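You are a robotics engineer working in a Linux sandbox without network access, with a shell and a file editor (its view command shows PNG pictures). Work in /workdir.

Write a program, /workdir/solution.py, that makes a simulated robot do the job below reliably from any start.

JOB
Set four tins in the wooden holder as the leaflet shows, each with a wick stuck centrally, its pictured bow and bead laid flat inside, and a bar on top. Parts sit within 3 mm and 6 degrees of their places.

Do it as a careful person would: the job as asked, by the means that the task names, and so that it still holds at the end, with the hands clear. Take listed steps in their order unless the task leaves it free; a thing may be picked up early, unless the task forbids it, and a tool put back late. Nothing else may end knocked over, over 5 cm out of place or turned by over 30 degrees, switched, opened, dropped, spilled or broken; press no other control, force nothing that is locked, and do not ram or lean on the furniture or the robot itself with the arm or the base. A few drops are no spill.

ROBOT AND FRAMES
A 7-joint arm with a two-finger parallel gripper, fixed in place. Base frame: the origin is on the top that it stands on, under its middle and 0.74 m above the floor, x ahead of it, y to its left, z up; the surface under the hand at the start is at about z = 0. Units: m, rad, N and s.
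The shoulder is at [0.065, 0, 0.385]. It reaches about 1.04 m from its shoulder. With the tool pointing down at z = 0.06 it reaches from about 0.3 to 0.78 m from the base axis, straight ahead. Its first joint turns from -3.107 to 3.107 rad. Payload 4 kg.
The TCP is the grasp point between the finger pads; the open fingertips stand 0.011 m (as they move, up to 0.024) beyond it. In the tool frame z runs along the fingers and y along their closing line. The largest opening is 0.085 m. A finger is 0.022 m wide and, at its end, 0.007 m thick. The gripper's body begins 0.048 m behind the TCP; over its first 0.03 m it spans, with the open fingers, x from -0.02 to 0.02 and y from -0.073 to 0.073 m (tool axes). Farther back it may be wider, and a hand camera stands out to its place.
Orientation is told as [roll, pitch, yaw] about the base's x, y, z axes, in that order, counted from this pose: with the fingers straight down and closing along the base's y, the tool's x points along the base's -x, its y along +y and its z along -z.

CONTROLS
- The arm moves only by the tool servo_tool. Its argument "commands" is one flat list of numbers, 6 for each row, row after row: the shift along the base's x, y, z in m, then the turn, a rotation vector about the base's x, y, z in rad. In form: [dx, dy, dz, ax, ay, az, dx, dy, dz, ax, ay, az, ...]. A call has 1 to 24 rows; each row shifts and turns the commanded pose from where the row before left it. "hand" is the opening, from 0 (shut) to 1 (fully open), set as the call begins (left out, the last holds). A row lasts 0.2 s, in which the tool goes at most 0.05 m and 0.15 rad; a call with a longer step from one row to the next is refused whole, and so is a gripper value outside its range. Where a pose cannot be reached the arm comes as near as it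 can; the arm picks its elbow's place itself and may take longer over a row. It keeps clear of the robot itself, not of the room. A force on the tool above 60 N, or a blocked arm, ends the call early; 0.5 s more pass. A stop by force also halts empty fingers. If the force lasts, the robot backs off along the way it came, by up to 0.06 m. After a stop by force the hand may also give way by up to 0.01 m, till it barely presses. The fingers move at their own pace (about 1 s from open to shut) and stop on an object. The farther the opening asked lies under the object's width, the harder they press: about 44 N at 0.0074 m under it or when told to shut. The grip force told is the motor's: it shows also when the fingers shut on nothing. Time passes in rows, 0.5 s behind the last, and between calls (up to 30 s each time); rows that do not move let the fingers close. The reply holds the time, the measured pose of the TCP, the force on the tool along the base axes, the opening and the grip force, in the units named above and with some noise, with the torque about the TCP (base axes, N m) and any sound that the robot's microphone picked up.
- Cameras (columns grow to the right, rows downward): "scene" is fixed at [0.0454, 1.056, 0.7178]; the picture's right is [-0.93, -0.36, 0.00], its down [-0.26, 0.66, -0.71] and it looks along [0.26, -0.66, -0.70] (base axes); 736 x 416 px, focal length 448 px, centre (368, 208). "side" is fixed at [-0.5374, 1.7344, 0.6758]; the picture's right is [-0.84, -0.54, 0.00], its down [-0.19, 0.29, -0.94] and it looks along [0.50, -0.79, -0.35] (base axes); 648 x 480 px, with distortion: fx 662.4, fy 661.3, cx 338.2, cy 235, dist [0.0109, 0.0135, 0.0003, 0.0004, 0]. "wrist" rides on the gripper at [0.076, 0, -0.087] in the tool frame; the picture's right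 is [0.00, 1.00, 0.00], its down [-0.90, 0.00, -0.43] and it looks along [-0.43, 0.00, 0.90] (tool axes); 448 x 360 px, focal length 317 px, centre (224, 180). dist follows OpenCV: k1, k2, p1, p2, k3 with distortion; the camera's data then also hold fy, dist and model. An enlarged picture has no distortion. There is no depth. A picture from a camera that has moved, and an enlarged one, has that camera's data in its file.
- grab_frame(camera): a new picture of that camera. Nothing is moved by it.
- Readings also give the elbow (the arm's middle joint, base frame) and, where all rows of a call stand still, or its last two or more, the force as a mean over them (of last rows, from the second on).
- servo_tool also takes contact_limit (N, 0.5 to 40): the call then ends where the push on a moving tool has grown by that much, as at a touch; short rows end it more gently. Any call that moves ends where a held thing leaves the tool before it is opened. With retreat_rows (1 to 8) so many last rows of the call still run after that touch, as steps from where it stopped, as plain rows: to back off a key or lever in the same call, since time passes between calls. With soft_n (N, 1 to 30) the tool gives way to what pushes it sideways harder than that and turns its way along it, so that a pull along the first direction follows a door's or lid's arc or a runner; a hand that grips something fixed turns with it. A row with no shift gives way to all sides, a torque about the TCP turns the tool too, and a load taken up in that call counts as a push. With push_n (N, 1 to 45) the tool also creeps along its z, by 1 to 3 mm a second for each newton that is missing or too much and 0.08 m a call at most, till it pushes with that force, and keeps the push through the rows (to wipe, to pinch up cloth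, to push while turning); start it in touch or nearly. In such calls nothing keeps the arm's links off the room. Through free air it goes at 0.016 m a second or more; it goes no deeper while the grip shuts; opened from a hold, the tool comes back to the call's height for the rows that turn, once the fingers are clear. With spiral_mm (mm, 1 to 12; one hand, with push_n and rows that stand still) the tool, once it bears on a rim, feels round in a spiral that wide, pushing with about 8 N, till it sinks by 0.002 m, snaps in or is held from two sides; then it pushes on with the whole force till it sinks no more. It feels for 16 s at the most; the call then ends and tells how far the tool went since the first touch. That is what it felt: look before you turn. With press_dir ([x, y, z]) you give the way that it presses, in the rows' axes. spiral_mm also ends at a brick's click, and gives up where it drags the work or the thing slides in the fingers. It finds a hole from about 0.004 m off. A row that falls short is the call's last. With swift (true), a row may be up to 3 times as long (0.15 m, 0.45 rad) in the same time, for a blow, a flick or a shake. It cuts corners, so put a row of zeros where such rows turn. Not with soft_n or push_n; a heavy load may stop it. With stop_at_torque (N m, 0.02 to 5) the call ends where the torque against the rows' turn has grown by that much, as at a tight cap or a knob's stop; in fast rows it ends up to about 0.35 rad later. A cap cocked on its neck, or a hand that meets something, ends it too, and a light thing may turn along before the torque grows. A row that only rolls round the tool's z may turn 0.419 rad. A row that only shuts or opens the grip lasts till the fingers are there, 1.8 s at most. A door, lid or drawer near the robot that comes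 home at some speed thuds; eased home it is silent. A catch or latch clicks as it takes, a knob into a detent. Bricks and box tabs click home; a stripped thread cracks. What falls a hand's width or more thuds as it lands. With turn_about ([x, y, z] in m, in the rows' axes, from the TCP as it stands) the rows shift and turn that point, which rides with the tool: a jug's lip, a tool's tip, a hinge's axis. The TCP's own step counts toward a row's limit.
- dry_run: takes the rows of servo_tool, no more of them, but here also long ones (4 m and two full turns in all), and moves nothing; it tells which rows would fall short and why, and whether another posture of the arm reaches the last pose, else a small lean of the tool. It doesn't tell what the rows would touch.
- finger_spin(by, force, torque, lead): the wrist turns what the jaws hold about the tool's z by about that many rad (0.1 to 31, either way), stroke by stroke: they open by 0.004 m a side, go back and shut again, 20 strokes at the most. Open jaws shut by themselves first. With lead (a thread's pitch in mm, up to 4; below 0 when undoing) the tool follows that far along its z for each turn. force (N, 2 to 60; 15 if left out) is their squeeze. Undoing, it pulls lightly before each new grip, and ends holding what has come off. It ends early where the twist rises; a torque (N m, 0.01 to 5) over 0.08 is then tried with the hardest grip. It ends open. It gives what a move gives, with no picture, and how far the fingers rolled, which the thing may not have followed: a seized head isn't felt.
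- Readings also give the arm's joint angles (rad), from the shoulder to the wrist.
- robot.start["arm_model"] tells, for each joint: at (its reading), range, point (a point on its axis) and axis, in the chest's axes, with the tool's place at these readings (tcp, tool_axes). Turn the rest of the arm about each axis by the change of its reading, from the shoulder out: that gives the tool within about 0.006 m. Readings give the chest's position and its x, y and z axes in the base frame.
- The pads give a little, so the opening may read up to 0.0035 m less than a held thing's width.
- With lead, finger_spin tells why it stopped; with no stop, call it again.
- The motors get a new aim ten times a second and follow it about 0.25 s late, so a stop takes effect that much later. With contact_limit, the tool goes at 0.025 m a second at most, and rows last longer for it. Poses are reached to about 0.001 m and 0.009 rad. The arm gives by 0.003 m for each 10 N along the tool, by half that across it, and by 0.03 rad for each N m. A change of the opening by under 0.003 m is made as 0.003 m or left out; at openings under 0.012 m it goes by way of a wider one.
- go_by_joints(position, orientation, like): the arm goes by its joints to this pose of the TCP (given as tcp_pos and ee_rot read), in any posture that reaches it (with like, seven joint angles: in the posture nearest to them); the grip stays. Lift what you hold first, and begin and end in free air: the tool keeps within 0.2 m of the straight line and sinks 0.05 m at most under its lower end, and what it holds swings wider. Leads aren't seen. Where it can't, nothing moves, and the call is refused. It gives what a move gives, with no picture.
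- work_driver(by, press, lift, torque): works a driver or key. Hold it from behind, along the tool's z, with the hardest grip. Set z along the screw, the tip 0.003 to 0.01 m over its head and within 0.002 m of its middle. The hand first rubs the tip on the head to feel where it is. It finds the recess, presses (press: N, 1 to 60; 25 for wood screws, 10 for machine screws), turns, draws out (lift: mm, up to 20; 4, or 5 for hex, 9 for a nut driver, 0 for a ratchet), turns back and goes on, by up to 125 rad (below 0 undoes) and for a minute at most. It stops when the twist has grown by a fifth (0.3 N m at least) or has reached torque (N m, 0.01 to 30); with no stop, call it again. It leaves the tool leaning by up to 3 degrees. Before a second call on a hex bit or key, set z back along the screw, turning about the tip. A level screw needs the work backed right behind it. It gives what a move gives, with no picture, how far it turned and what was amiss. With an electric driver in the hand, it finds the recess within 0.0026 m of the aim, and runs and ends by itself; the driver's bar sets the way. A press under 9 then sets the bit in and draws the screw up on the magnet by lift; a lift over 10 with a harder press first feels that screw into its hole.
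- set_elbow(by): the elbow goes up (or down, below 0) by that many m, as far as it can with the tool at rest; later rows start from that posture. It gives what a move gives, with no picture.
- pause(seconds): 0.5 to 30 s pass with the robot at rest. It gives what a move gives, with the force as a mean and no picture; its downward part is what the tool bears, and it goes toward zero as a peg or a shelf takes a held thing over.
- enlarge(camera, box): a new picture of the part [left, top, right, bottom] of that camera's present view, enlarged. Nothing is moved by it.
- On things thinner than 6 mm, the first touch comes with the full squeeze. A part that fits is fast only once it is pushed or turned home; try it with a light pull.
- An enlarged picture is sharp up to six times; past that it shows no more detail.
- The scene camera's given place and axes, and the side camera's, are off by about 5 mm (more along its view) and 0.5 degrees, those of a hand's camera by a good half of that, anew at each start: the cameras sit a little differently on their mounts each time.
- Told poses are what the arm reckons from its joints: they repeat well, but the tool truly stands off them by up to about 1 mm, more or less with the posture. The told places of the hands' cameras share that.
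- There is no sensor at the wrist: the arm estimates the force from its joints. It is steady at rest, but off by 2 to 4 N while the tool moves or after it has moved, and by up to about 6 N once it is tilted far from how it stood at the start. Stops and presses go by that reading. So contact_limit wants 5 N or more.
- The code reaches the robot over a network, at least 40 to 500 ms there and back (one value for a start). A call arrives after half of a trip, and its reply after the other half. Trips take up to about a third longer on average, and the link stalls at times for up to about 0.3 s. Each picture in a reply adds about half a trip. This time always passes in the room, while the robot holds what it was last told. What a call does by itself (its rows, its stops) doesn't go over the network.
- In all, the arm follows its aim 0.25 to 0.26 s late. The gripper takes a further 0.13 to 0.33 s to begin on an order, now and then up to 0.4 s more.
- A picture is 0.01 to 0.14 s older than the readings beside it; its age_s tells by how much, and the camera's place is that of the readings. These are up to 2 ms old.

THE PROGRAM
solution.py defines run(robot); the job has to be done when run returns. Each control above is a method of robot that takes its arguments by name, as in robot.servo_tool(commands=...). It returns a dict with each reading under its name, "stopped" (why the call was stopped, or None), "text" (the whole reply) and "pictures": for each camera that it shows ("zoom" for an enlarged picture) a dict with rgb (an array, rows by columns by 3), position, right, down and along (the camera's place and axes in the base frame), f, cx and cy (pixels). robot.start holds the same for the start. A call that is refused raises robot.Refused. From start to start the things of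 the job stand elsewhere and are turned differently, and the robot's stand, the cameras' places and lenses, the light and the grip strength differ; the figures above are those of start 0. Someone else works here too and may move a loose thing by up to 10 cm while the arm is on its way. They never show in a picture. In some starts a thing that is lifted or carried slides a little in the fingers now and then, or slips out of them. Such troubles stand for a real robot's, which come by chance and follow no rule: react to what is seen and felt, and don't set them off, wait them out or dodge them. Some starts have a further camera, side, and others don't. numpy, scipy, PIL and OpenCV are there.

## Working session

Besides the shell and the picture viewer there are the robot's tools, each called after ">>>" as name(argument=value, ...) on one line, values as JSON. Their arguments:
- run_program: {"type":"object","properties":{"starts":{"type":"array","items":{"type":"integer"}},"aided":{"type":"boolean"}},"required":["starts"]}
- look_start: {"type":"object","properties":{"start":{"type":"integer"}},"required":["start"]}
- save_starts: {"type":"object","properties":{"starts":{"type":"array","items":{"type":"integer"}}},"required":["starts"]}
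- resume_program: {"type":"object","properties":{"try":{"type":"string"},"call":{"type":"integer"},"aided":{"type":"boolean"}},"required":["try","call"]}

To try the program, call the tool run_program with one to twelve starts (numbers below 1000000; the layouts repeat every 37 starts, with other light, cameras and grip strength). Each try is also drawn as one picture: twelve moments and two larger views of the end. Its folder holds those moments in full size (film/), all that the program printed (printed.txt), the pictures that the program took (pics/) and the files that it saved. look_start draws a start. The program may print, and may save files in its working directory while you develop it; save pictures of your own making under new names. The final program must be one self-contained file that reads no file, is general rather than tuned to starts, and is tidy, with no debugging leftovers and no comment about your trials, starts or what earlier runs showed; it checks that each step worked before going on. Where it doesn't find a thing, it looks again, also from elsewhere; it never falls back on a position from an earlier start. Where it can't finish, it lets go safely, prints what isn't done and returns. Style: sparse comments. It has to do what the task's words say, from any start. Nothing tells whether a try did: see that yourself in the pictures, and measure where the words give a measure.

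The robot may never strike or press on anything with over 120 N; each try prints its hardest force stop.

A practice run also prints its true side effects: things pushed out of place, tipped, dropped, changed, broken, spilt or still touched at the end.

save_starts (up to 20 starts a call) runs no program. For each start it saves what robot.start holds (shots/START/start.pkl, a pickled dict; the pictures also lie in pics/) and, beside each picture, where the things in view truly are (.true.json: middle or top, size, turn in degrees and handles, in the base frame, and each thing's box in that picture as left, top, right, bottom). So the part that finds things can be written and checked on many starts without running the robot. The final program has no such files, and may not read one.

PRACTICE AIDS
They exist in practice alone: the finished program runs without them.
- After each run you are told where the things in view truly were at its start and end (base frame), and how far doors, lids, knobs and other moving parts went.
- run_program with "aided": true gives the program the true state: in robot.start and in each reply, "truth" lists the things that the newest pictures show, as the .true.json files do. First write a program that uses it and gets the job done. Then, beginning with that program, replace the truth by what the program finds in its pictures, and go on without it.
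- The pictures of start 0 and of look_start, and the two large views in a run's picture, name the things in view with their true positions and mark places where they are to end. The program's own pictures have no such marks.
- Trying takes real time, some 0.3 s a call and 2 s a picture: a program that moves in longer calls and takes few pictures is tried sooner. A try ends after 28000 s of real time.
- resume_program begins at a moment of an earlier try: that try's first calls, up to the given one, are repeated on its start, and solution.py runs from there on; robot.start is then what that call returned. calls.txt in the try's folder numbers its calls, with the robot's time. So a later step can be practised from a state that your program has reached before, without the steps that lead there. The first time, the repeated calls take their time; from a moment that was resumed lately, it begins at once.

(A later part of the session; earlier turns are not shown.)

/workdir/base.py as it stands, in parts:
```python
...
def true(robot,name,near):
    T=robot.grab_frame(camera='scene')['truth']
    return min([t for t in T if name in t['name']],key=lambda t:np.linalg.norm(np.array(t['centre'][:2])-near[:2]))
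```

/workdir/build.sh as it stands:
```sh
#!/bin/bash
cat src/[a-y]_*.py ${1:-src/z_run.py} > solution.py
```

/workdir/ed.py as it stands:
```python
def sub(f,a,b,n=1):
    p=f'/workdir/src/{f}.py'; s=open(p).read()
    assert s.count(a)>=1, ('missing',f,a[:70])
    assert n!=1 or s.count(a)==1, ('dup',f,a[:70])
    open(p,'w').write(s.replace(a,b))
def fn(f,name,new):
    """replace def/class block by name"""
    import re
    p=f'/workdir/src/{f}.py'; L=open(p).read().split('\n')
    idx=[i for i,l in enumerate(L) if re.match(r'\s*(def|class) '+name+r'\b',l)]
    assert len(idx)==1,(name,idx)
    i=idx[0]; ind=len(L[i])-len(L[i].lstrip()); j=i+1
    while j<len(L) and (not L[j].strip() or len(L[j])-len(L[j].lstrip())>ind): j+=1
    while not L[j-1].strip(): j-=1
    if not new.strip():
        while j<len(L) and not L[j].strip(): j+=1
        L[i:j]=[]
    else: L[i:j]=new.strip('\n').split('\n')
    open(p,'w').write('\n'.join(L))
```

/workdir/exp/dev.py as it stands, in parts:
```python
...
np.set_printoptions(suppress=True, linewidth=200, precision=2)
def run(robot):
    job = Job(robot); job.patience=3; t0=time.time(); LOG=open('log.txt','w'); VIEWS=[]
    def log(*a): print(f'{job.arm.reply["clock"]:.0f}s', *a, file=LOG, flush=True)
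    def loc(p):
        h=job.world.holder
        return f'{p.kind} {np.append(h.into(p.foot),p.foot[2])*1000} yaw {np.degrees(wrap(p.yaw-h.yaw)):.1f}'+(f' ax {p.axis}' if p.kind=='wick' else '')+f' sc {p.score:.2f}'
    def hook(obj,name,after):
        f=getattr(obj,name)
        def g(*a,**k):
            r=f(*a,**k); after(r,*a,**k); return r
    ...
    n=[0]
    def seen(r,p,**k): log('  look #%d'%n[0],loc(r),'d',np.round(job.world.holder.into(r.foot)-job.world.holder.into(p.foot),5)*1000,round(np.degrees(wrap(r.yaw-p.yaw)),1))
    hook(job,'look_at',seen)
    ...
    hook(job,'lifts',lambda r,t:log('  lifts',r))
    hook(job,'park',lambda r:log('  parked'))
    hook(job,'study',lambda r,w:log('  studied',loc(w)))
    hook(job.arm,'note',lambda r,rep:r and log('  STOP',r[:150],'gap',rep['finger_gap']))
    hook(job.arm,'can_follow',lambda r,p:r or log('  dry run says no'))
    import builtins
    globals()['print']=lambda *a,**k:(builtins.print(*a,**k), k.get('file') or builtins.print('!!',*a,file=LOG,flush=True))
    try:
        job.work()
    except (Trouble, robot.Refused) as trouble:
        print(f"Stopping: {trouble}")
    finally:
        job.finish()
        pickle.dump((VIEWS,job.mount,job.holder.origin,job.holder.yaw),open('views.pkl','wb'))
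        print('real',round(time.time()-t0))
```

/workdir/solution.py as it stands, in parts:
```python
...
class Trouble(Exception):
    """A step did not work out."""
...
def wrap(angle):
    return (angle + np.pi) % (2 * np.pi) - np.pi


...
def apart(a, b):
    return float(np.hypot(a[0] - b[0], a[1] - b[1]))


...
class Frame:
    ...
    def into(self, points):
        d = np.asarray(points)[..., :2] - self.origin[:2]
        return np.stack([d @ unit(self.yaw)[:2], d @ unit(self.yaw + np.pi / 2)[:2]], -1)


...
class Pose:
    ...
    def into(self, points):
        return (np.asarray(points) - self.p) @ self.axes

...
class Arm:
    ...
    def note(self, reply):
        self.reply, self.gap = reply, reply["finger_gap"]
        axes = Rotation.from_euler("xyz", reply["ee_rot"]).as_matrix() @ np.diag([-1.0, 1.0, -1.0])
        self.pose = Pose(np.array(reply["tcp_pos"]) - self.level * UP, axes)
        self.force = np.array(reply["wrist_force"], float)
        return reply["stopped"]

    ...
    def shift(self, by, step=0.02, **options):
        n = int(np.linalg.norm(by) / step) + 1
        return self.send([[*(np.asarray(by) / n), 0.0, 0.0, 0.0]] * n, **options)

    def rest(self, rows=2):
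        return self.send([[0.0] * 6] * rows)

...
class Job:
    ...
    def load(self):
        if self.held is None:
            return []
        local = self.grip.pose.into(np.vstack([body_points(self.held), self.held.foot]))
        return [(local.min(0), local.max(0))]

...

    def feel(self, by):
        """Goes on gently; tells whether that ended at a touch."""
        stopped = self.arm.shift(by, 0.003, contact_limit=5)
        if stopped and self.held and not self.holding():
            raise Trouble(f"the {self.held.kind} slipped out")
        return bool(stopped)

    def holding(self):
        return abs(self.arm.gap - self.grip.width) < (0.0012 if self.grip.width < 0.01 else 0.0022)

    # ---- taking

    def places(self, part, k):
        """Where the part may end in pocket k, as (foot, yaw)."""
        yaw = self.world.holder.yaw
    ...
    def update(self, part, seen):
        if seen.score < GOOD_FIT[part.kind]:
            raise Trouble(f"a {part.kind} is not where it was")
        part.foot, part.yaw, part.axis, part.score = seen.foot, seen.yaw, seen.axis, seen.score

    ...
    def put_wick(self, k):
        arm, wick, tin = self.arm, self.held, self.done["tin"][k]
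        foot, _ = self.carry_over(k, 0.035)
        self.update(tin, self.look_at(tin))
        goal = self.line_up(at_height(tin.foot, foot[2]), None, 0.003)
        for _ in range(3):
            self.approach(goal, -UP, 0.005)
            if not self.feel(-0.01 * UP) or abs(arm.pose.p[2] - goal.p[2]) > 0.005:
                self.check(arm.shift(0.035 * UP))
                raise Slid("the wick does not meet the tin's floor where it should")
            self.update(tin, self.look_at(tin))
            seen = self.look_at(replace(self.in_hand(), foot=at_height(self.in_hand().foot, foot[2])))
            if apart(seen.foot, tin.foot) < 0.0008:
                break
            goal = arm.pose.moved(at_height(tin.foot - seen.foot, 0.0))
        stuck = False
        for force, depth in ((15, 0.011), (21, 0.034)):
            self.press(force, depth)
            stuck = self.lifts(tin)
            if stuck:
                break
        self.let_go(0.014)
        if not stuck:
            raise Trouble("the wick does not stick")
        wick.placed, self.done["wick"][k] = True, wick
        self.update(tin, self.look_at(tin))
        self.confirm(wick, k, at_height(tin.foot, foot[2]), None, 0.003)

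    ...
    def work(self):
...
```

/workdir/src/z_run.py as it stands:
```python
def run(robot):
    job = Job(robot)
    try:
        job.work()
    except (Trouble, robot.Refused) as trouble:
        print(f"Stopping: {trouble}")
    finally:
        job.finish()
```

View /workdir/pics/m.png

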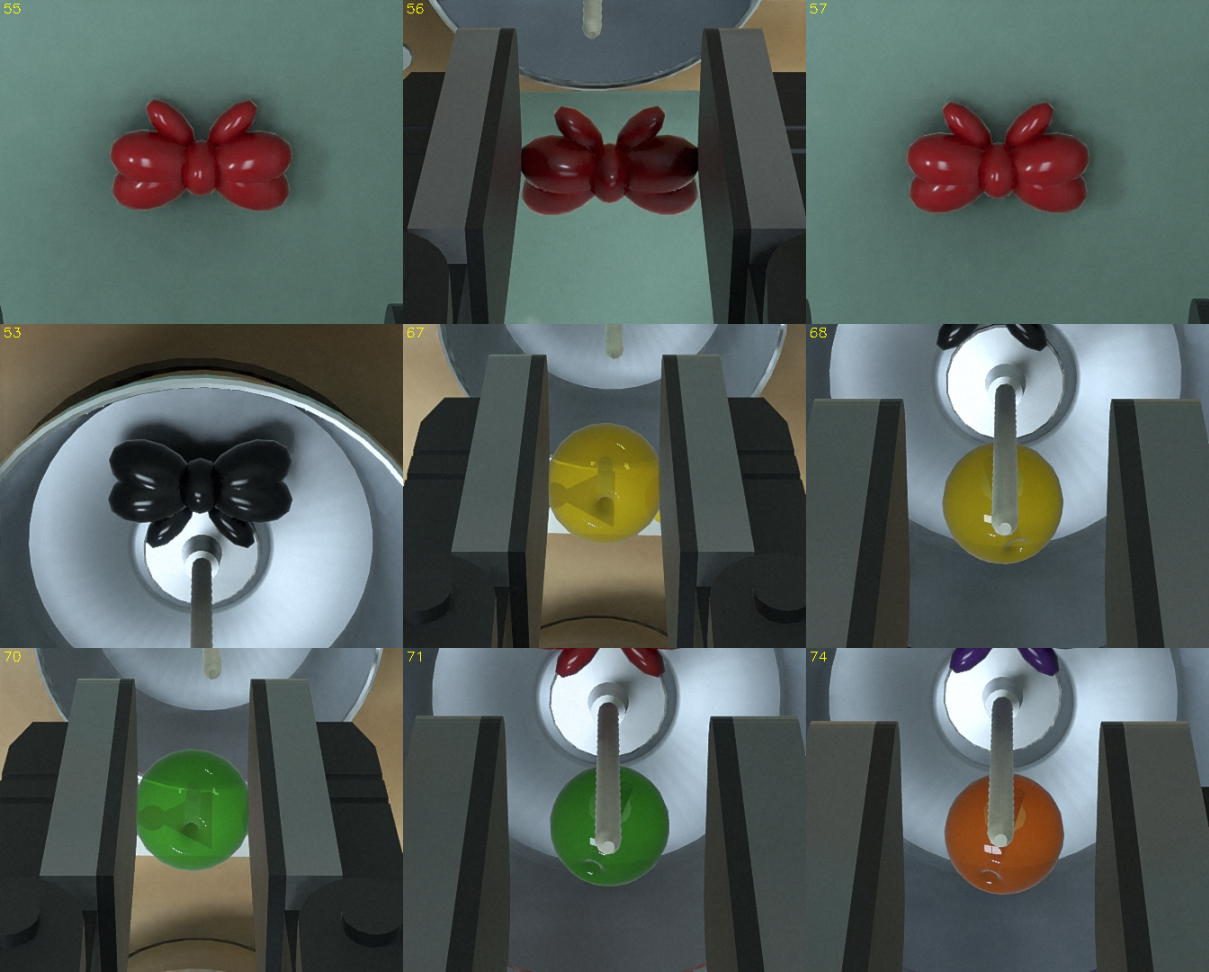

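```bash
cd /workdir && python - <<'E'
from ed import *
fn('g_job','feel','''
    def feel(self, by):
        """Goes on gently; tells whether that ended at a touch. A true touch stops the hand twice."""
        arm, way = self.arm, by / np.linalg.norm(by)
        goal, touch = arm.pose.p + by, None
        while arm.shift(by, 0.003, contact_limit=5):
            if self.held and not self.holding():
                raise Trouble(f"the {self.held.kind} slipped out")
            left = (goal - arm.pose.p) @ way
            if left < 0.0015 or (touch is not None and touch - left < 0.001):
                return True
            by, touch = left * way, left
        return False
''')
sub('g_job','((15, 0.011), (21, 0.034))','((17, 0.012), (23, 0.034))')
s=open('exp/dev.py').read()
s=s.replace('''def run(robot):
    job = Job(robot); job.patience=3; t0''','''class PK(pickle.Pickler):
    def persistent_id(self,o):
        if isinstance(o,type) and globals().get(o.__name__) is o: return o.__name__
class UP_(pickle.Unpickler):
    def persistent_load(self,name): return globals()[name]
class Proxy:
    def __init__(s,r): s.r,s.n,s.truth=r,0,None
    def __getattr__(s,k):
        f=getattr(s.r,k)
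        if k in('start','Refused'): return f
        def g(**kw):
            s.n+=1; rep=f(**kw)
            if rep.get('truth') and k in('enlarge','grab_frame'): s.truth=rep['truth']
            return rep
        return g
def run(robot):
    robot=Proxy(robot)
    if 'STATE' in globals():
        robot.start=dict(robot.r.start,pictures={'wrist':dict(rgb=np.zeros((360,448,3)),f=316.9,cx=224.,cy=180.)})
    job = Job(robot); job.patience=3; t0''')
s=s.replace("    def seen(r,p,**k): log('  look #%d'%n[0],loc(r),'d',np.round(job.world.holder.into(r.foot)-job.world.holder.into(p.foot),5)*1000,round(np.degrees(wrap(r.yaw-p.yaw)),1))",
'''    def true(p):
        T=robot.truth; T=T.get('things',[]) if isinstance(T,dict) else T or []
        T=[t for t in T if p.kind==t['name'].split()[-1]]
        if not T: return ''
        t=min(T,key=lambda t:apart(t['centre'],p.middle)); h=job.world.holder
        return f"TRUE {np.append(h.into(np.array(t['centre'])),t['centre'][2])*1000} yaw {np.degrees(wrap(np.radians(t['yaw']+90)-h.yaw)):.0f} tilt {t['tilt']}"
    def seen(r,p,**k): log('  look #%d'%n[0],loc(r),'d',np.round(job.world.holder.into(r.foot)-job.world.holder.into(p.foot),5)*1000,round(np.degrees(wrap(r.yaw-p.yaw)),1),true(r))
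    step=job.step
    def dumped(kind,k):
        PK(open(f'state_{kind}{k}_{robot.n}.pkl','wb')).dump({a:getattr(job,a) for a in('mount','world','done','holder','ghosts','surveys')}); step(kind,k)
    job.step=dumped''')
s=s.replace("        job.work()",'''        if 'STATE' in globals():
            import io,zlib,base64
            job.__dict__.update(UP_(io.BytesIO(zlib.decompress(base64.b64decode(STATE)))).load())
            job.arm.level=job.mount[6]; job.arm.note(job.arm.reply); job.arm.rest(1)
            experiment(job,log)
        else: job.work()''')
open('exp/dev.py','w').write(s)
E
cat > res.sh <<'E'
#!/bin/bash
# res.sh RUN START KINDk EXPFILE
f=$(ls runs/$1_start$2/state_$3_*.pkl); ./build.sh exp/dev.py; cat $4 >> solution.py
python -c "import zlib,base64;print('STATE=',base64.b64encode(zlib.compress(open('$f','rb').read())))" >> solution.py; echo $f; ls -la solution.py
E
chmod +x res.sh; ./build.sh exp/dev.py
cat >> solution.py <<'E'
_step=Job.step
def _s(self,kind,k):
    if kind=='bead': raise Trouble('dev stop')
    _step(self,kind,k)
Job.step=_s
E
```

```text
(no output)
```

>>> run_program(starts=[0,2,5], aided=true)

```text
start 0: the program ran to its end; ended at 877 s after 642 calls; force stops 0; side effects: none; picture: runs/024_start0/film.png
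truly, at the start (base frame, m): unwicked tin middle [0.212, 0.672, 0.013], turned -129.0 degrees; tabbed wick middle [0.19, 0.301, 0.027], turned -136.0 degrees; puffy black bow middle [0.251, 0.247, 0.008], turned -80.0 degrees; large yellow bead middle [0.209, 0.201, 0.011], turned -90.0 degrees; wick bar middle [0.468, 0.701, 0.006], turned 145.0 degrees; unwicked tin middle [0.073, 0.474, 0.013], turned 24.0 degrees; tabbed wick middle [0.37, 0.261, 0.027], turned 70.0 degrees; puffy red bow middle [0.167, 0.247, 0.008], turned -105.0 degrees; large green bead middle [0.293, 0.201, 0.011], turned -90.0 degrees; wick bar middle [0.348, 0.554, 0.006], turned -97.0 degrees; unwicked tin middle [0.39, 0.443, 0.013], turned 142.0 degrees; tabbed wick middle [0.391, 0.089, 0.027], turned -164.0 degrees; puffy blue bow middle [0.293, 0.247, 0.008], turned -90.0 degrees; large pink bead middle [0.167, 0.201, 0.011], turned -90.0 degrees; wick bar middle [0.25, 0.568, 0.006], turned 98.0 degrees; unwicked tin middle [0.072, 0.671, 0.013], turned -63.0 degrees
truly, at the end (base frame, m): unwicked tin middle [0.281, 0.357, 0.019], turned -144.0 degrees; tabbed wick middle [0.282, 0.357, 0.035], turned -143.0 degrees; puffy black bow middle [0.292, 0.444, 0.013], turned -90.0 degrees; large yellow bead middle [0.209, 0.201, 0.011], turned -90.0 degrees; wick bar middle [0.468, 0.701, 0.006], turned 145.0 degrees; unwicked tin middle [0.282, 0.444, 0.019], turned -5.0 degrees; tabbed wick middle [0.282, 0.444, 0.035], turned 87.0 degrees; puffy red bow middle [0.293, 0.357, 0.013], turned -90.0 degrees; large green bead middle [0.293, 0.201, 0.011], turned -90.0 degrees; wick bar middle [0.348, 0.554, 0.006], turned -97.0 degrees; unwicked tin middle [0.19, 0.358, 0.019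], turned -172.0 degrees; tabbed wick middle [0.19, 0.443, 0.035], turned -104.0 degrees; puffy blue bow middle [0.2, 0.443, 0.013], turned -90.0 degrees; large pink bead middle [0.167, 0.201, 0.011], turned -90.0 degrees; wick bar middle [0.25, 0.568, 0.006], turned 98.0 degrees; unwicked tin middle [0.189, 0.443, 0.019], turned -78.0 degrees
tin 4: the grip on a tin failed
Stopping: dev stop
Not done: bead 1, bead 2, bead 3, bead 4, bar 1, bar 2, bar 3, bar 4
real 365

start 2: the program ran to its end; ended at 797 s after 589 calls; force stops 0; side effects: none; picture: runs/024_start2/film.png
truly, at the start (base frame, m): unwicked tin middle [0.422, 0.375, 0.013], turned 77.0 degrees; tabbed wick middle [0.578, -0.079, 0.027], turned 75.0 degrees; puffy black bow middle [0.423, -0.003, 0.008], turned -125.0 degrees; large yellow bead middle [0.361, -0.006, 0.011], turned -135.0 degrees; wick bar middle [0.72, 0.2, 0.006], turned -70.0 degrees; unwicked tin middle [0.398, 0.268, 0.013], turned -130.0 degrees; tabbed wick middle [0.399, -0.202, 0.027], turned 80.0 degrees; puffy red bow middle [0.364, 0.056, 0.008], turned -150.0 degrees; large green bead middle [0.42, -0.065, 0.011], turned -135.0 degrees; wick bar middle [0.757, 0.31, 0.006], turned -50.0 degrees; unwicked tin middle [0.333, 0.181, 0.013], turned 45.0 degrees; tabbed wick middle [0.311, -0.115, 0.027], turned 52.0 degrees; puffy blue bow middle [0.453, -0.033, 0.008], turned -135.0 degrees; large pink bead middle [0.331, 0.024, 0.011], turned -135.0 degrees; wick bar middle [0.502, 0.302, 0.006], turned 0.0 degrees; unwicked tin middle [0.677, 0.081, 0.013], turned -135.0 degrees
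truly, at the end (base frame, m): unwicked tin middle [0.518, 0.178, 0.019], turned 47.0 degrees; tabbed wick middle [0.394, 0.216, 0.029], turned 102.0 degrees; puffy black bow middle [0.423, -0.003, 0.008], turned -125.0 degrees; large yellow bead middle [0.361, -0.006, 0.011], turned -135.0 degrees; wick bar middle [0.72, 0.2, 0.006], turned -70.0 degrees; unwicked tin middle [0.393, 0.214, 0.013], turned -143.0 degrees; tabbed wick middle [0.52, 0.179, 0.035], turned 125.0 degrees; puffy red bow middle [0.364, 0.056, 0.008], turned -150.0 degrees; large green bead middle [0.42, -0.065, 0.011], turned -135.0 degrees; wick bar middle [0.757, 0.31, 0.006], turned -50.0 degrees; unwicked tin middle [0.583, 0.114, 0.019], turned 30.0 degrees; tabbed wick middle [0.311, -0.115, 0.027], turned 52.0 degrees; puffy blue bow middle [0.453, -0.033, 0.008], turned -135.0 degrees; large pink bead middle [0.331, 0.024, 0.011], turned -135.0 degrees; wick bar middle [0.502, 0.302, 0.006], turned 0.0 degrees; unwicked tin middle [0.457, 0.118, 0.019], turned -120.0 degrees
wick 3: the wick does not stick
wick 3: a tin is not where it was
wick 3: a tin is not where it was
Stopping: wick 3 could not be put in
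Not done: wick 3, wick 4, bow 1, bow 2, bow 3, bow 4, bead 1, bead 2, bead 3, bead 4, bar 1, bar 2, bar 3, bar 4
real 351

start 5: the program ran to its end; ended at 729 s after 592 calls; force stops 0; side effects: none; picture: runs/024_start5/film.png
truly, at the start (base frame, m): unwicked tin middle [0.151, 0.612, 0.013], turned 170.0 degrees; tabbed wick middle [0.115, 0.343, 0.027], turned 168.0 degrees; puffy black bow middle [0.251, 0.297, 0.008], turned -80.0 degrees; large yellow bead middle [0.209, 0.251, 0.011], turned -90.0 degrees; wick bar middle [0.438, 0.747, 0.006], turned 74.0 degrees; unwicked tin middle [0.137, 0.772, 0.013], turned 146.0 degrees; tabbed wick middle [0.401, 0.3, 0.027], turned -107.0 degrees; puffy red bow middle [0.167, 0.297, 0.008], turned -105.0 degrees; large green bead middle [0.293, 0.251, 0.011], turned -90.0 degrees; wick bar middle [0.375, 0.463, 0.006], turned -29.0 degrees; unwicked tin middle [0.266, 0.701, 0.013], turned 91.0 degrees; tabbed wick middle [0.064, 0.284, 0.027], turned 19.0 degrees; puffy blue bow middle [0.293, 0.297, 0.008], turned -90.0 degrees; large pink bead middle [0.167, 0.251, 0.011], turned -90.0 degrees; wick bar middle [0.316, 0.797, 0.006], turned 42.0 degrees; unwicked tin middle [0.366, 0.628, 0.013], turned 19.0 degrees
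truly, at the end (base frame, m): unwicked tin middle [0.077, 0.471, 0.013], turned -172.0 degrees; tabbed wick middle [0.077, 0.471, 0.029], turned -173.0 degrees; puffy black bow middle [0.251, 0.297, 0.008], turned -80.0 degrees; large yellow bead middle [0.209, 0.251, 0.011], turned -90.0 degrees; wick bar middle [0.438, 0.747, 0.006], turned 74.0 degrees; unwicked tin middle [0.19, 0.407, 0.019], turned 146.0 degrees; tabbed wick middle [0.401, 0.3, 0.027], turned -107.0 degrees; puffy red bow middle [0.167, 0.297, 0.008], turned -105.0 degrees; large green bead middle [0.293, 0.251, 0.011], turned -90.0 degrees; wick bar middle [0.375, 0.463, 0.006], turned -29.0 degrees; unwicked tin middle [0.282, 0.407, 0.019], turned 77.0 degrees; tabbed wick middle [0.064, 0.284, 0.027], turned 19.0 degrees; puffy blue bow middle [0.293, 0.297, 0.008], turned -90.0 degrees; large pink bead middle [0.167, 0.251, 0.011], turned -90.0 degrees; wick bar middle [0.316, 0.797, 0.006], turned 42.0 degrees; unwicked tin middle [0.19, 0.493, 0.019], turned 33.0 degrees
wick 2: the wick does not stick
wick 2: a tin is not where it was
wick 2: a tin is not where it was
Stopping: wick 2 could not be put in
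Not done: wick 2, wick 3, wick 4, bow 1, bow 2, bow 3, bow 4, bead 1, bead 2, bead 3, bead 4, bar 1, bar 2, bar 3, bar 4
real 353
```

```bash
cd /workdir && ls && wc -l src/*.py && cat build.sh && cat res.sh && cat lg && cat ed.py
```

```text
an1.py
an2.py
base.py
build.sh
e0.npy
ed.py
exp
lg
lib.py
pics
res.sh
runs
shots
solution.py
src
start0
tools.py
vv.py
  104 src/a_head.py
  192 src/b_hand.py
  177 src/c_view.py
  433 src/d_find.py
  178 src/e_world.py
  120 src/f_grips.py
  591 src/g_job.py
    8 src/z_run.py
 1803 total
#!/bin/bash
cat src/[a-y]_*.py ${1:-src/z_run.py} > solution.py
#!/bin/bash
# res.sh RUN START KINDk EXPFILE
f=$(ls runs/$1_start$2/state_$3_*.pkl); ./build.sh exp/dev.py; cat $4 >> solution.py
python -c "import zlib,base64;print('STATE=',base64.b64encode(zlib.compress(open('$f','rb').read())))" >> solution.py; echo $f; ls -la solution.py
#!/bin/bash
# lg RUN START [grep pattern]
grep -v '^    ' runs/$1_start$2/log.txt | sed "s,STOP stopped in row.*as much as was asked.*gap,touch gap,; s,direct ,D,; s,rights ,R," | tr -s " " | cut -c1-140
def sub(f,a,b,n=1):
    p=f'/workdir/src/{f}.py'; s=open(p).read()
    assert s.count(a)>=1, ('missing',f,a[:70])
    assert n!=1 or s.count(a)==1, ('dup',f,a[:70])
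    open(p,'w').write(s.replace(a,b))
def fn(f,name,new):
    """replace def/class block by name"""
    import re
    p=f'/workdir/src/{f}.py'; L=open(p).read().split('\n')
    idx=[i for i,l in enumerate(L) if re.match(r'\s*(def|class) '+name+r'\b',l)]
    assert len(idx)==1,(name,idx)
    i=idx[0]; ind=len(L[i])-len(L[i].lstrip()); j=i+1
    while j<len(L) and (not L[j].strip() or len(L[j])-len(L[j].lstrip())>ind): j+=1
    while not L[j-1].strip(): j-=1
    if not new.strip():
        while j<len(L) and not L[j].strip(): j+=1
        L[i:j]=[]
    else: L[i:j]=new.strip('\n').split('\n')
    open(p,'w').write('\n'.join(L))
```

```bash
cd /workdir && cat src/a_head.py src/b_hand.py src/c_view.py
```

```text
"""Sets four candle tins in their holder, each with a wick, a bow, a bead and a bar."""
import itertools
from dataclasses import dataclass, field, replace
from functools import cached_property

import cv2
import numpy as np
from scipy import ndimage
from scipy.optimize import least_squares, minimize
from scipy.spatial import cKDTree
from scipy.spatial.transform import Rotation

UP = np.array([0.0, 0.0, 1.0])

# Sizes in metres. The holder's x runs from a label to its pocket, its y along the bars.
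HOLDER_LOW, HOLDER_HIGH, HOLDER_TOP = np.array([-0.099, -0.0885]), np.array([0.0885, 0.0885]), 0.014
POCKETS = np.array([[-0.046, 0.043], [0.046, 0.043], [0.046, -0.043], [-0.046, -0.043]])
POCKET_R, POCKET_FLOOR = 0.026, 0.006
LABELS, LABEL_HALF = POCKETS + [-0.041, 0.0], np.array([0.0076, 0.024])
DISCS, SYMBOLS = LABELS + [0.0, -0.0134], LABELS + [0.0, 0.0091]
TIN_R, TIN_FOOT_R, TIN_H, TIN_FLOOR = 0.029, 0.023, 0.026, 0.002
WICK_H, TAB_R, STEM_R = 0.054, 0.0075, 0.00115
BAR_HALF, BAR_H = np.array([0.038, 0.007]), 0.011
BEAD_R, BEAD_MID = 0.0074, 0.007
BOW_HALF, BOW_H = np.array([0.0065, 0.0115]), 0.008


class Trouble(Exception):
    """A step did not work out."""


def unit(angle):
    return np.array([np.cos(angle), np.sin(angle), 0.0])


def wrap(angle):
    return (angle + np.pi) % (2 * np.pi) - np.pi


def heading(v):
    return np.arctan2(v[1], v[0])


def turn(rotvec):
    return Rotation.from_rotvec(rotvec).as_matrix()


def at_height(p, z):
    return np.array([p[0], p[1], z])


def apart(a, b):
    return float(np.hypot(a[0] - b[0], a[1] - b[1]))


def ring(radius, z, n=36):
    a = np.arange(n) * 2 * np.pi / n
    return np.column_stack([radius * np.cos(a), radius * np.sin(a), np.full(n, z)])


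def corners(low, high):
    return np.array(list(itertools.product(*zip(low, high))), float)


def lattice(low, high, step):
    axes = [np.linspace(a, b, int(np.ceil((b - a) / step)) + 1) for a, b in zip(low, high)]
    return np.stack(np.meshgrid(*axes), -1).reshape(-1, len(axes))


@dataclass
class Frame:
    """A place and a heading on the bench."""
    origin: np.ndarray
    yaw: float = 0.0

    def out(self, local, z=0.0):
        local = np.asarray(local, float)
        return (at_height(self.origin, z) + local[..., :1] * unit(self.yaw)
                + local[..., 1:2] * unit(self.yaw + np.pi / 2))

    def into(self, points):
        d = np.asarray(points)[..., :2] - self.origin[:2]
        return np.stack([d @ unit(self.yaw)[:2], d @ unit(self.yaw + np.pi / 2)[:2]], -1)


class Grid:
    """A square raster about the origin of a frame; columns follow its x and rows its y."""

    def __init__(self, frame, half, step):
        self.frame, self.step, self.mid = frame, step, int(round(half / step))
        axis = np.arange(-self.mid, self.mid + 1) * step
        self.local = np.stack(np.meshgrid(axis, axis), -1)
        self.shape = self.local.shape[:2]

    def points(self, z):
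        return self.frame.out(self.local, z)

    def place(self, col, row, z=0.0):
        return self.frame.out((np.array([col, row]) - self.mid) * self.step, z)

    def cell(self, points):
        return self.frame.into(points) / self.step + self.mid


# ---------------------------------------------------------------- the hand and the arm

CAMERA_AT, CAMERA_TILT = np.array([0.076, 0.0, -0.0857]), 0.445
CAMERA_AXES = np.array([[0, 1, 0], [-np.cos(CAMERA_TILT), 0, -np.sin(CAMERA_TILT)],
                        [-np.sin(CAMERA_TILT), 0, np.cos(CAMERA_TILT)]])
SHOULDER, WRIST_TO_TCP = np.array([0.06, 0.0, 0.385]), 0.3095
FULL_GAP, PAD_HALF = 0.085, 0.011


@dataclass
class Pose:
    """The TCP and the tool's axes (columns: camera side, closing line, fingers)."""
    p: np.ndarray
    axes: np.ndarray

    def out(self, local):
        return self.p + np.asarray(local) @ self.axes.T

    def into(self, points):
        return (np.asarray(points) - self.p) @ self.axes

    def moved(self, shift):
        return Pose(self.p + shift, self.axes)

    def backed(self, distance):
        return self.moved(-distance * self.axes[:, 2])

    @property
    def wrist(self):
        return self.p - WRIST_TO_TCP * self.axes[:, 2] - SHOULDER

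    @property
    def tilt(self):
        axis = np.cross(UP, -self.axes[:, 2])
        return axis / max(np.linalg.norm(axis), 1e-9) * np.arccos(np.clip(-self.axes[2, 2], -1, 1))

    @property
    def twist(self):
        """How far the camera is turned from pointing away from the robot."""
        return wrap(heading(turn(-self.tilt) @ self.axes[:, 0]) - heading(self.wrist))


def tool_axes(side, lean=0.0, toward=0.0):
    """The camera to the heading `side`, the top of the hand leaning to the heading `toward`."""
    upright = np.column_stack([unit(side), unit(side - np.pi / 2), -UP])
    return turn(lean * np.cross(UP, unit(toward))) @ upright


def tip_reach(gap):
    """How far the fingertips stand beyond the TCP."""
    return np.sqrt(0.0575 ** 2 - (gap / 2 - 0.0055) ** 2) - 0.033


def finger_boxes(gap):
    tip, y = tip_reach(gap), gap / 2
    one = [((-PAD_HALF, y, tip - 0.04), (PAD_HALF, y + 0.0075, tip)),
           ((-0.008, y, tip - 0.03), (0.008, y + 0.0135, tip - 0.008)),
           ((-0.0195, y - 0.004, tip - 0.06), (0.0195, y + 0.03, tip - 0.032))]
    other = [((low[0], -high[1], low[2]), (high[0], -low[1], high[2])) for low, high in one]
    return one + other


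def body_boxes(gap):
    half = 0.058 + 0.18 * gap
    return [((-0.022, -half, -0.085), (0.022, half, -0.045)),
            ((-0.046, -0.046, -0.35), (0.046, 0.046, -0.07)),
            ((0.03, -0.025, -0.125), (0.105, 0.025, -0.068)),
            ((0.03, -0.047, -0.21), (0.085, 0.047, -0.15)),
            ((-0.075, -0.025, -0.11), (-0.03, 0.025, -0.055))]


def lowest(pose, boxes):
    return min(pose.out(corners(low, high))[:, 2].min() for low, high in boxes)


def camera_pose(target, distance, side, slant):
    """The pose from which the camera looks at a target; with slant 0 it looks straight down."""
    axes = tool_axes(side, CAMERA_TILT + slant, side + np.pi)
    return Pose(target - axes @ (distance * CAMERA_AXES[2] + CAMERA_AT), axes)


def within_reach(pose):
    wrist = pose.wrist
    span = np.linalg.norm(wrist)
    if span > 0.725 or np.hypot(*wrist[:2]) < 0.252 or abs(pose.twist) > 2.75:
        return False
    upper, fore = 0.4207, 0.3144
    slope = np.arccos(wrist[2] / span) + np.arccos((fore ** 2 + span ** 2 - upper ** 2) / (2 * fore * span))
    forearm = np.sin(slope) * unit(heading(wrist)) + np.cos(slope) * UP
    return forearm @ pose.axes[:, 2] > np.cos(1.95)


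def sweep(start, twist, goal):
    """Poses from start to goal that go round the robot and spare the last joint its stop."""
    a, b = start.wrist, goal.wrist
    swing = wrap(heading(b) - heading(a))
    size = max(np.linalg.norm(goal.p - start.p) / 0.035, np.linalg.norm(b - a) / 0.04, abs(swing) / 0.1,
               np.hypot(goal.twist - twist + swing, np.linalg.norm(goal.tilt - start.tilt)) / 0.12)
    poses = []
    for s in np.linspace(0, 1, int(size) + 2)[1:]:
        bearing = heading(a) + s * swing
        axes = turn(start.tilt + s * (goal.tilt - start.tilt)) @ tool_axes(bearing + twist + s * (goal.twist - twist))
        out = (1 - s) * np.hypot(*a[:2]) + s * np.hypot(*b[:2])
        p = SHOULDER + out * unit(bearing) + WRIST_TO_TCP * axes[:, 2]
        poses.append(Pose(at_height(p, start.p[2] + s * (goal.p[2] - start.p[2])), axes))
    return poses


def line(start, goal, step=0.03):
    spin = Rotation.from_matrix(goal.axes @ start.axes.T).as_rotvec()
    n = int(max(np.linalg.norm(goal.p - start.p) / step, np.linalg.norm(spin) / 0.12)) + 1
    return [Pose(start.p + (goal.p - start.p) * k / n, turn(spin * k / n) @ start.axes) for k in range(1, n + 1)]


def rows_of(start, poses):
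    rows = []
    for a, b in zip([start] + poses, poses):
        for c in line(a, b, 0.048):
            rows.append([*(c.p - a.p), *Rotation.from_matrix(c.axes @ a.axes.T).as_rotvec()])
            a = c
    return rows


class Arm:
    def __init__(self, robot):
        self.robot, self.level = robot, 0.0
        self.note(robot.start)

    def note(self, reply):
        self.reply, self.gap = reply, reply["finger_gap"]
        axes = Rotation.from_euler("xyz", reply["ee_rot"]).as_matrix() @ np.diag([-1.0, 1.0, -1.0])
        self.pose = Pose(np.array(reply["tcp_pos"]) - self.level * UP, axes)
        self.force = np.array(reply["wrist_force"], float)
        return reply["stopped"]

    @property
    def twist(self):
        q = self.reply["joint angles"]
        wound = q[6] + q[4] * np.cos(q[5])
        return wound + wrap(self.pose.twist - wound)

    def send(self, rows, **options):
        """Runs the rows; tells why they were stopped, or None."""
        for k in range(0, len(rows), 24):
            commands = [float(x) for row in rows[k:k + 24] for x in row]
            stopped = self.note(self.robot.servo_tool(commands=commands, **options))
            if stopped:
                return stopped
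        return None

    def follow(self, poses, **options):
        return self.send(rows_of(self.pose, poses) + [[0.0] * 6], **options)

    def shift(self, by, step=0.02, **options):
        n = int(np.linalg.norm(by) / step) + 1
        return self.send([[*(np.asarray(by) / n), 0.0, 0.0, 0.0]] * n, **options)

    def rest(self, rows=2):
        return self.send([[0.0] * 6] * rows)

    def open_to(self, gap):
        return self.send([[0.0] * 6], hand=float(np.clip(gap / FULL_GAP, 0, 1)))

    def settle(self, goal, tolerance=0.0005):
        """Works off what is left between the TCP and its goal."""
        for _ in range(4):
            miss = goal.p - self.pose.p
            if np.linalg.norm(miss) < tolerance:
                break
            stopped = self.shift(0.6 * miss)
            if stopped:
                return stopped
        return None

    def raise_elbow(self):
        aside = (np.array(self.reply["elbow"]) - SHOULDER) @ unit(heading(self.pose.wrist) + np.pi / 2)
        if abs(aside) > 0.1:
            try:
                self.note(self.robot.set_elbow(by=0.1))
            except self.robot.Refused:
                pass

    def can_follow(self, poses):
        keep = sorted(set(np.linspace(0, len(poses) - 1, 12).round().astype(int)))
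        poses = [self.pose] + [poses[k] for k in keep]
        rows = [[*(b.p - a.p), *Rotation.from_matrix(b.axes @ a.axes.T).as_rotvec()] for a, b in zip(poses, poses[1:])]
        try:
            return "fall short" not in self.robot.dry_run(commands=[float(x) for row in rows for x in row])["text"]
        except self.robot.Refused:
            return False


# ---------------------------------------------------------------- pictures

class View:
    """A picture with its camera; for the hand's camera also the opening of the fingers."""

    def __init__(self, picture, gap=None):
        self.rgb = np.asarray(picture["rgb"], np.float32)
        self.told = np.array(picture["position"], float), np.array([picture[k] for k in ("right", "down", "along")], float)
        self.position, self.axes = self.told
        self.f, self.centre = picture["f"], np.array([picture["cx"], picture["cy"]]) - 0.5
        self.gap = gap
        self.free = np.ones(self.rgb.shape[:2], np.float32)

    def mounted(self, error):
        """Allows for the camera sitting off its told place, and masks the fingers and the robot's stand."""
        position, axes = self.told[0] - error[6] * UP, self.told[1]
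        self.position, self.axes = position + error[:3] @ axes, turn(error[3:6]).T @ axes
        tool = Pose(position - axes.T @ CAMERA_AXES @ CAMERA_AT, axes.T @ CAMERA_AXES)
        self.free[:] = 1
        for low, high in finger_boxes(self.gap):
            self.free[self.outline(tool.out(corners(low, high)))] = 0
        stand = corners(*STAND)
        if ((stand - self.position) @ self.axes[2]).min() > 0.02:
            self.free[self.outline(stand)] = 0
        return self

    def project(self, points):
        d = (np.asarray(points) - self.position) @ self.axes.T
        return self.centre + self.f * d[..., :2] / np.maximum(d[..., 2:], 1e-3)

    def ray_to(self, pixel, z):
        ray = np.append((np.asarray(pixel) - self.centre) / self.f, 1.0) @ self.axes
        return self.position + ray * (z - self.position[2]) / ray[2]

    def scale(self, point):
        """Pixels to the metre at a point."""
        return self.f / max((point - self.position) @ self.axes[2], 1e-3)

    def outline(self, points):
        hull = cv2.convexHull(np.clip(self.project(points) * 8, -2e5, 2e5).astype(np.int32))
        return cv2.fillConvexPoly(np.zeros(self.free.shape, np.uint8), hull, 1, shift=3) > 0

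    def sample(self, points, image=None):
        image = self.rgb if image is None else image
        pixels = np.clip(self.project(points), -9, 9e3).astype(np.float32)
        flat = pixels.reshape(-1, pixels.shape[-2], 2)
        values = cv2.remap(np.asarray(image, np.float32), flat, None, cv2.INTER_LINEAR)
        return values.reshape(pixels.shape[:-1] + image.shape[2:])

    def sees(self, points):
        return self.sample(points, self.free) > 0.99

    def warp(self, grid, z, image):
        """The image laid on a level grid at the height z."""
        first, across, down = grid.place(0, 0, z), grid.place(1, 0, z), grid.place(0, 1, z)
        lens = np.array([[self.f, 0, self.centre[0]], [0, self.f, self.centre[1]], [0, 0, 1]])
        matrix = lens @ self.axes @ np.column_stack([across - first, down - first, first - self.position])
        return cv2.warpPerspective(np.asarray(image, np.float32), matrix, grid.shape[::-1],
                                   flags=cv2.INTER_LINEAR | cv2.WARP_INVERSE_MAP)

    @cached_property
    def tone(self):
        """Brightness and two colour ratios, as logarithms: shade and exposure change only the first."""
        r, g, b = np.moveaxis(np.log(cv2.GaussianBlur(self.rgb, (0, 0), 0.7) + 10), -1, 0)
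        return np.dstack([(r + g + b) / 3, r - g, b - g])


def stitch(tiles):
    """One picture from two rows of two, with their exposures evened out."""
    def join(a, b):
        gain = np.median((a[:, -1].sum(-1) + 10) / (b[:, 0].sum(-1) + 10))
        return np.hstack([a / np.sqrt(gain), b * np.sqrt(gain)])

    upper, lower = (join(*(np.float32(tile["rgb"]) for tile in row)).swapaxes(0, 1) for row in tiles)
    return dict(tiles[0][0], rgb=np.ascontiguousarray(join(upper, lower).swapaxes(0, 1)))


def mosaic(views, grid, z, measure):
    """The mean of measure(view) over the views that see each cell, and their number."""
    total, count = 0.0, 0.0
    for view in views:
        seen = view.warp(grid, z, view.free) > 0.99
        values = view.warp(grid, z, measure(view))
        total, count = total + values * (seen if values.ndim == 2 else seen[..., None]), count + seen
    return np.float32(total / np.maximum(count if total.ndim == 2 else count[..., None], 1)), count


def ramp(x, low, high):
    return np.clip((x - low) / (high - low), 0, 1)


def warmth(rgb):
    return (rgb[..., 0] - rgb[..., 2]) / (rgb.sum(-1) + 30)


def holder_pattern(local):
    wood = np.all((local > HOLDER_LOW) & (local < HOLDER_HIGH), -1)
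    for label in LABELS:
        wood &= ~np.all(abs(local - label) < LABEL_HALF, -1)
    return wood.astype(np.float32)


def find_holder(view, about, half, step, yaws):
    """The best match of the wooden block with its four labels, and how good it is."""
    grid = Grid(Frame(about), half + 0.125, step)
    points = grid.points(HOLDER_TOP)
    image = warmth(view.sample(points))
    seen = view.sees(points)
    image = np.where(seen, image, np.median(image[seen]) if seen.any() else 0).astype(np.float32)
    patch = Grid(Frame(np.zeros(3)), 0.125, step)
    best = (0.0, None)
    for yaw in yaws:
        pattern = cv2.GaussianBlur(holder_pattern(Frame(np.zeros(3), yaw).into(patch.points(0))), (0, 0), 0.7)
        _, score, _, (col, row) = cv2.minMaxLoc(cv2.matchTemplate(image, pattern, cv2.TM_CCOEFF_NORMED))
        if score > best[0]:
            best = (score, Frame(grid.place(col + patch.mid, row + patch.mid), yaw))
    return best[1], best[0]


def peak(scores):
    """The place of the highest score, between the cells, as (column, row), and that score."""
    _, top, _, (col, row) = cv2.minMaxLoc(scores)
    place = np.array([col, row], float)
    if 0 < col < scores.shape[1] - 1 and 0 < row < scores.shape[0] - 1:
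        for k, (a, b) in enumerate((scores[row, [col - 1, col + 1]], scores[[row - 1, row + 1], col])):
            place[k] += 0.5 * (b - a) / max(2 * top - a - b, 1e-9)
    return place, top


def label_ink(local):
    """Masks of the bead's disc and of the bow's symbol on a label."""
    disc = np.linalg.norm(local - (DISCS - LABELS)[0], axis=-1) < 0.0058
    across, along = np.moveaxis(abs(local - (SYMBOLS - LABELS)[0]), -1, 0)
    return disc, (along < 0.0113) & (across < np.maximum(0.0016, 0.52 * along))


def find_label(view, holder, k):
    """The pixel at the middle of a label, or None."""
    grid = Grid(Frame(holder.out(LABELS[k]), holder.yaw), 0.036, 0.0003)
    points = grid.points(HOLDER_TOP)
    paper = np.all(abs(grid.local) < LABEL_HALF, -1)
    if not view.sees(points)[np.all(abs(grid.local) < LABEL_HALF + 0.005, -1)].all():
        return None
    rgb = view.sample(points)
    white = np.percentile(rgb[paper], 85, axis=0)
    image = np.clip(((rgb / white).min(-1) - 0.6) / 0.35, 0, 1).astype(np.float32)
    disc, symbol = label_ink(grid.local)
    half = np.round((LABEL_HALF + 0.002) / grid.step).astype(int)
    pattern = cv2.GaussianBlur((paper & ~disc & ~symbol).astype(np.float32), (0, 0), 1.5)
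    pattern = pattern[grid.mid - half[1]:grid.mid + half[1] + 1, grid.mid - half[0]:grid.mid + half[0] + 1]
    place, score = peak(cv2.matchTemplate(image, pattern, cv2.TM_CCOEFF_NORMED))
    return view.project(grid.place(*(place + half), HOLDER_TOP)) if score > 0.65 else None


def calibrate(views, holder):
    """From the labels: the hand camera's mounting error with the bench's height, and the holder's frame."""
    sights = [(view, k, find_label(view, holder, k)) for view in views for k in range(4)]
    sights = [sight for sight in sights if sight[2] is not None]
    if len(sights) < 14:
        raise Trouble("the holder's labels were not seen often enough")

    def misses(x):
        labels = Frame(x[6:9], x[9]).out(LABELS, HOLDER_TOP + x[8])
        camera_turn, out = turn(x[3:6]), []
        for view, k, pixel in sights:
            position, axes = view.told
            d = ((labels[k] - position) @ axes.T - x[:3]) @ camera_turn
            out.append((view.centre + view.f * d[:2] / d[2] - pixel) * d[2] / view.f / 0.0004)
        return np.concatenate(out + [x[:3] / 0.006, x[3:6] / 0.01, x[8:9] / 0.002])

    fit = least_squares(misses, np.r_[np.zeros(6), holder.origin[:2], 0.0, holder.yaw], loss="soft_l1", x_scale=0.001)
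    spread = 0.0004 * np.median(abs(fit.fun[:-7]))
    if spread > 0.001:
        raise Trouble("the hand's camera could not be calibrated")
    return np.append(fit.x[:6], fit.x[8]), Frame(at_height(fit.x[6:8], 0.0), fit.x[9])
```

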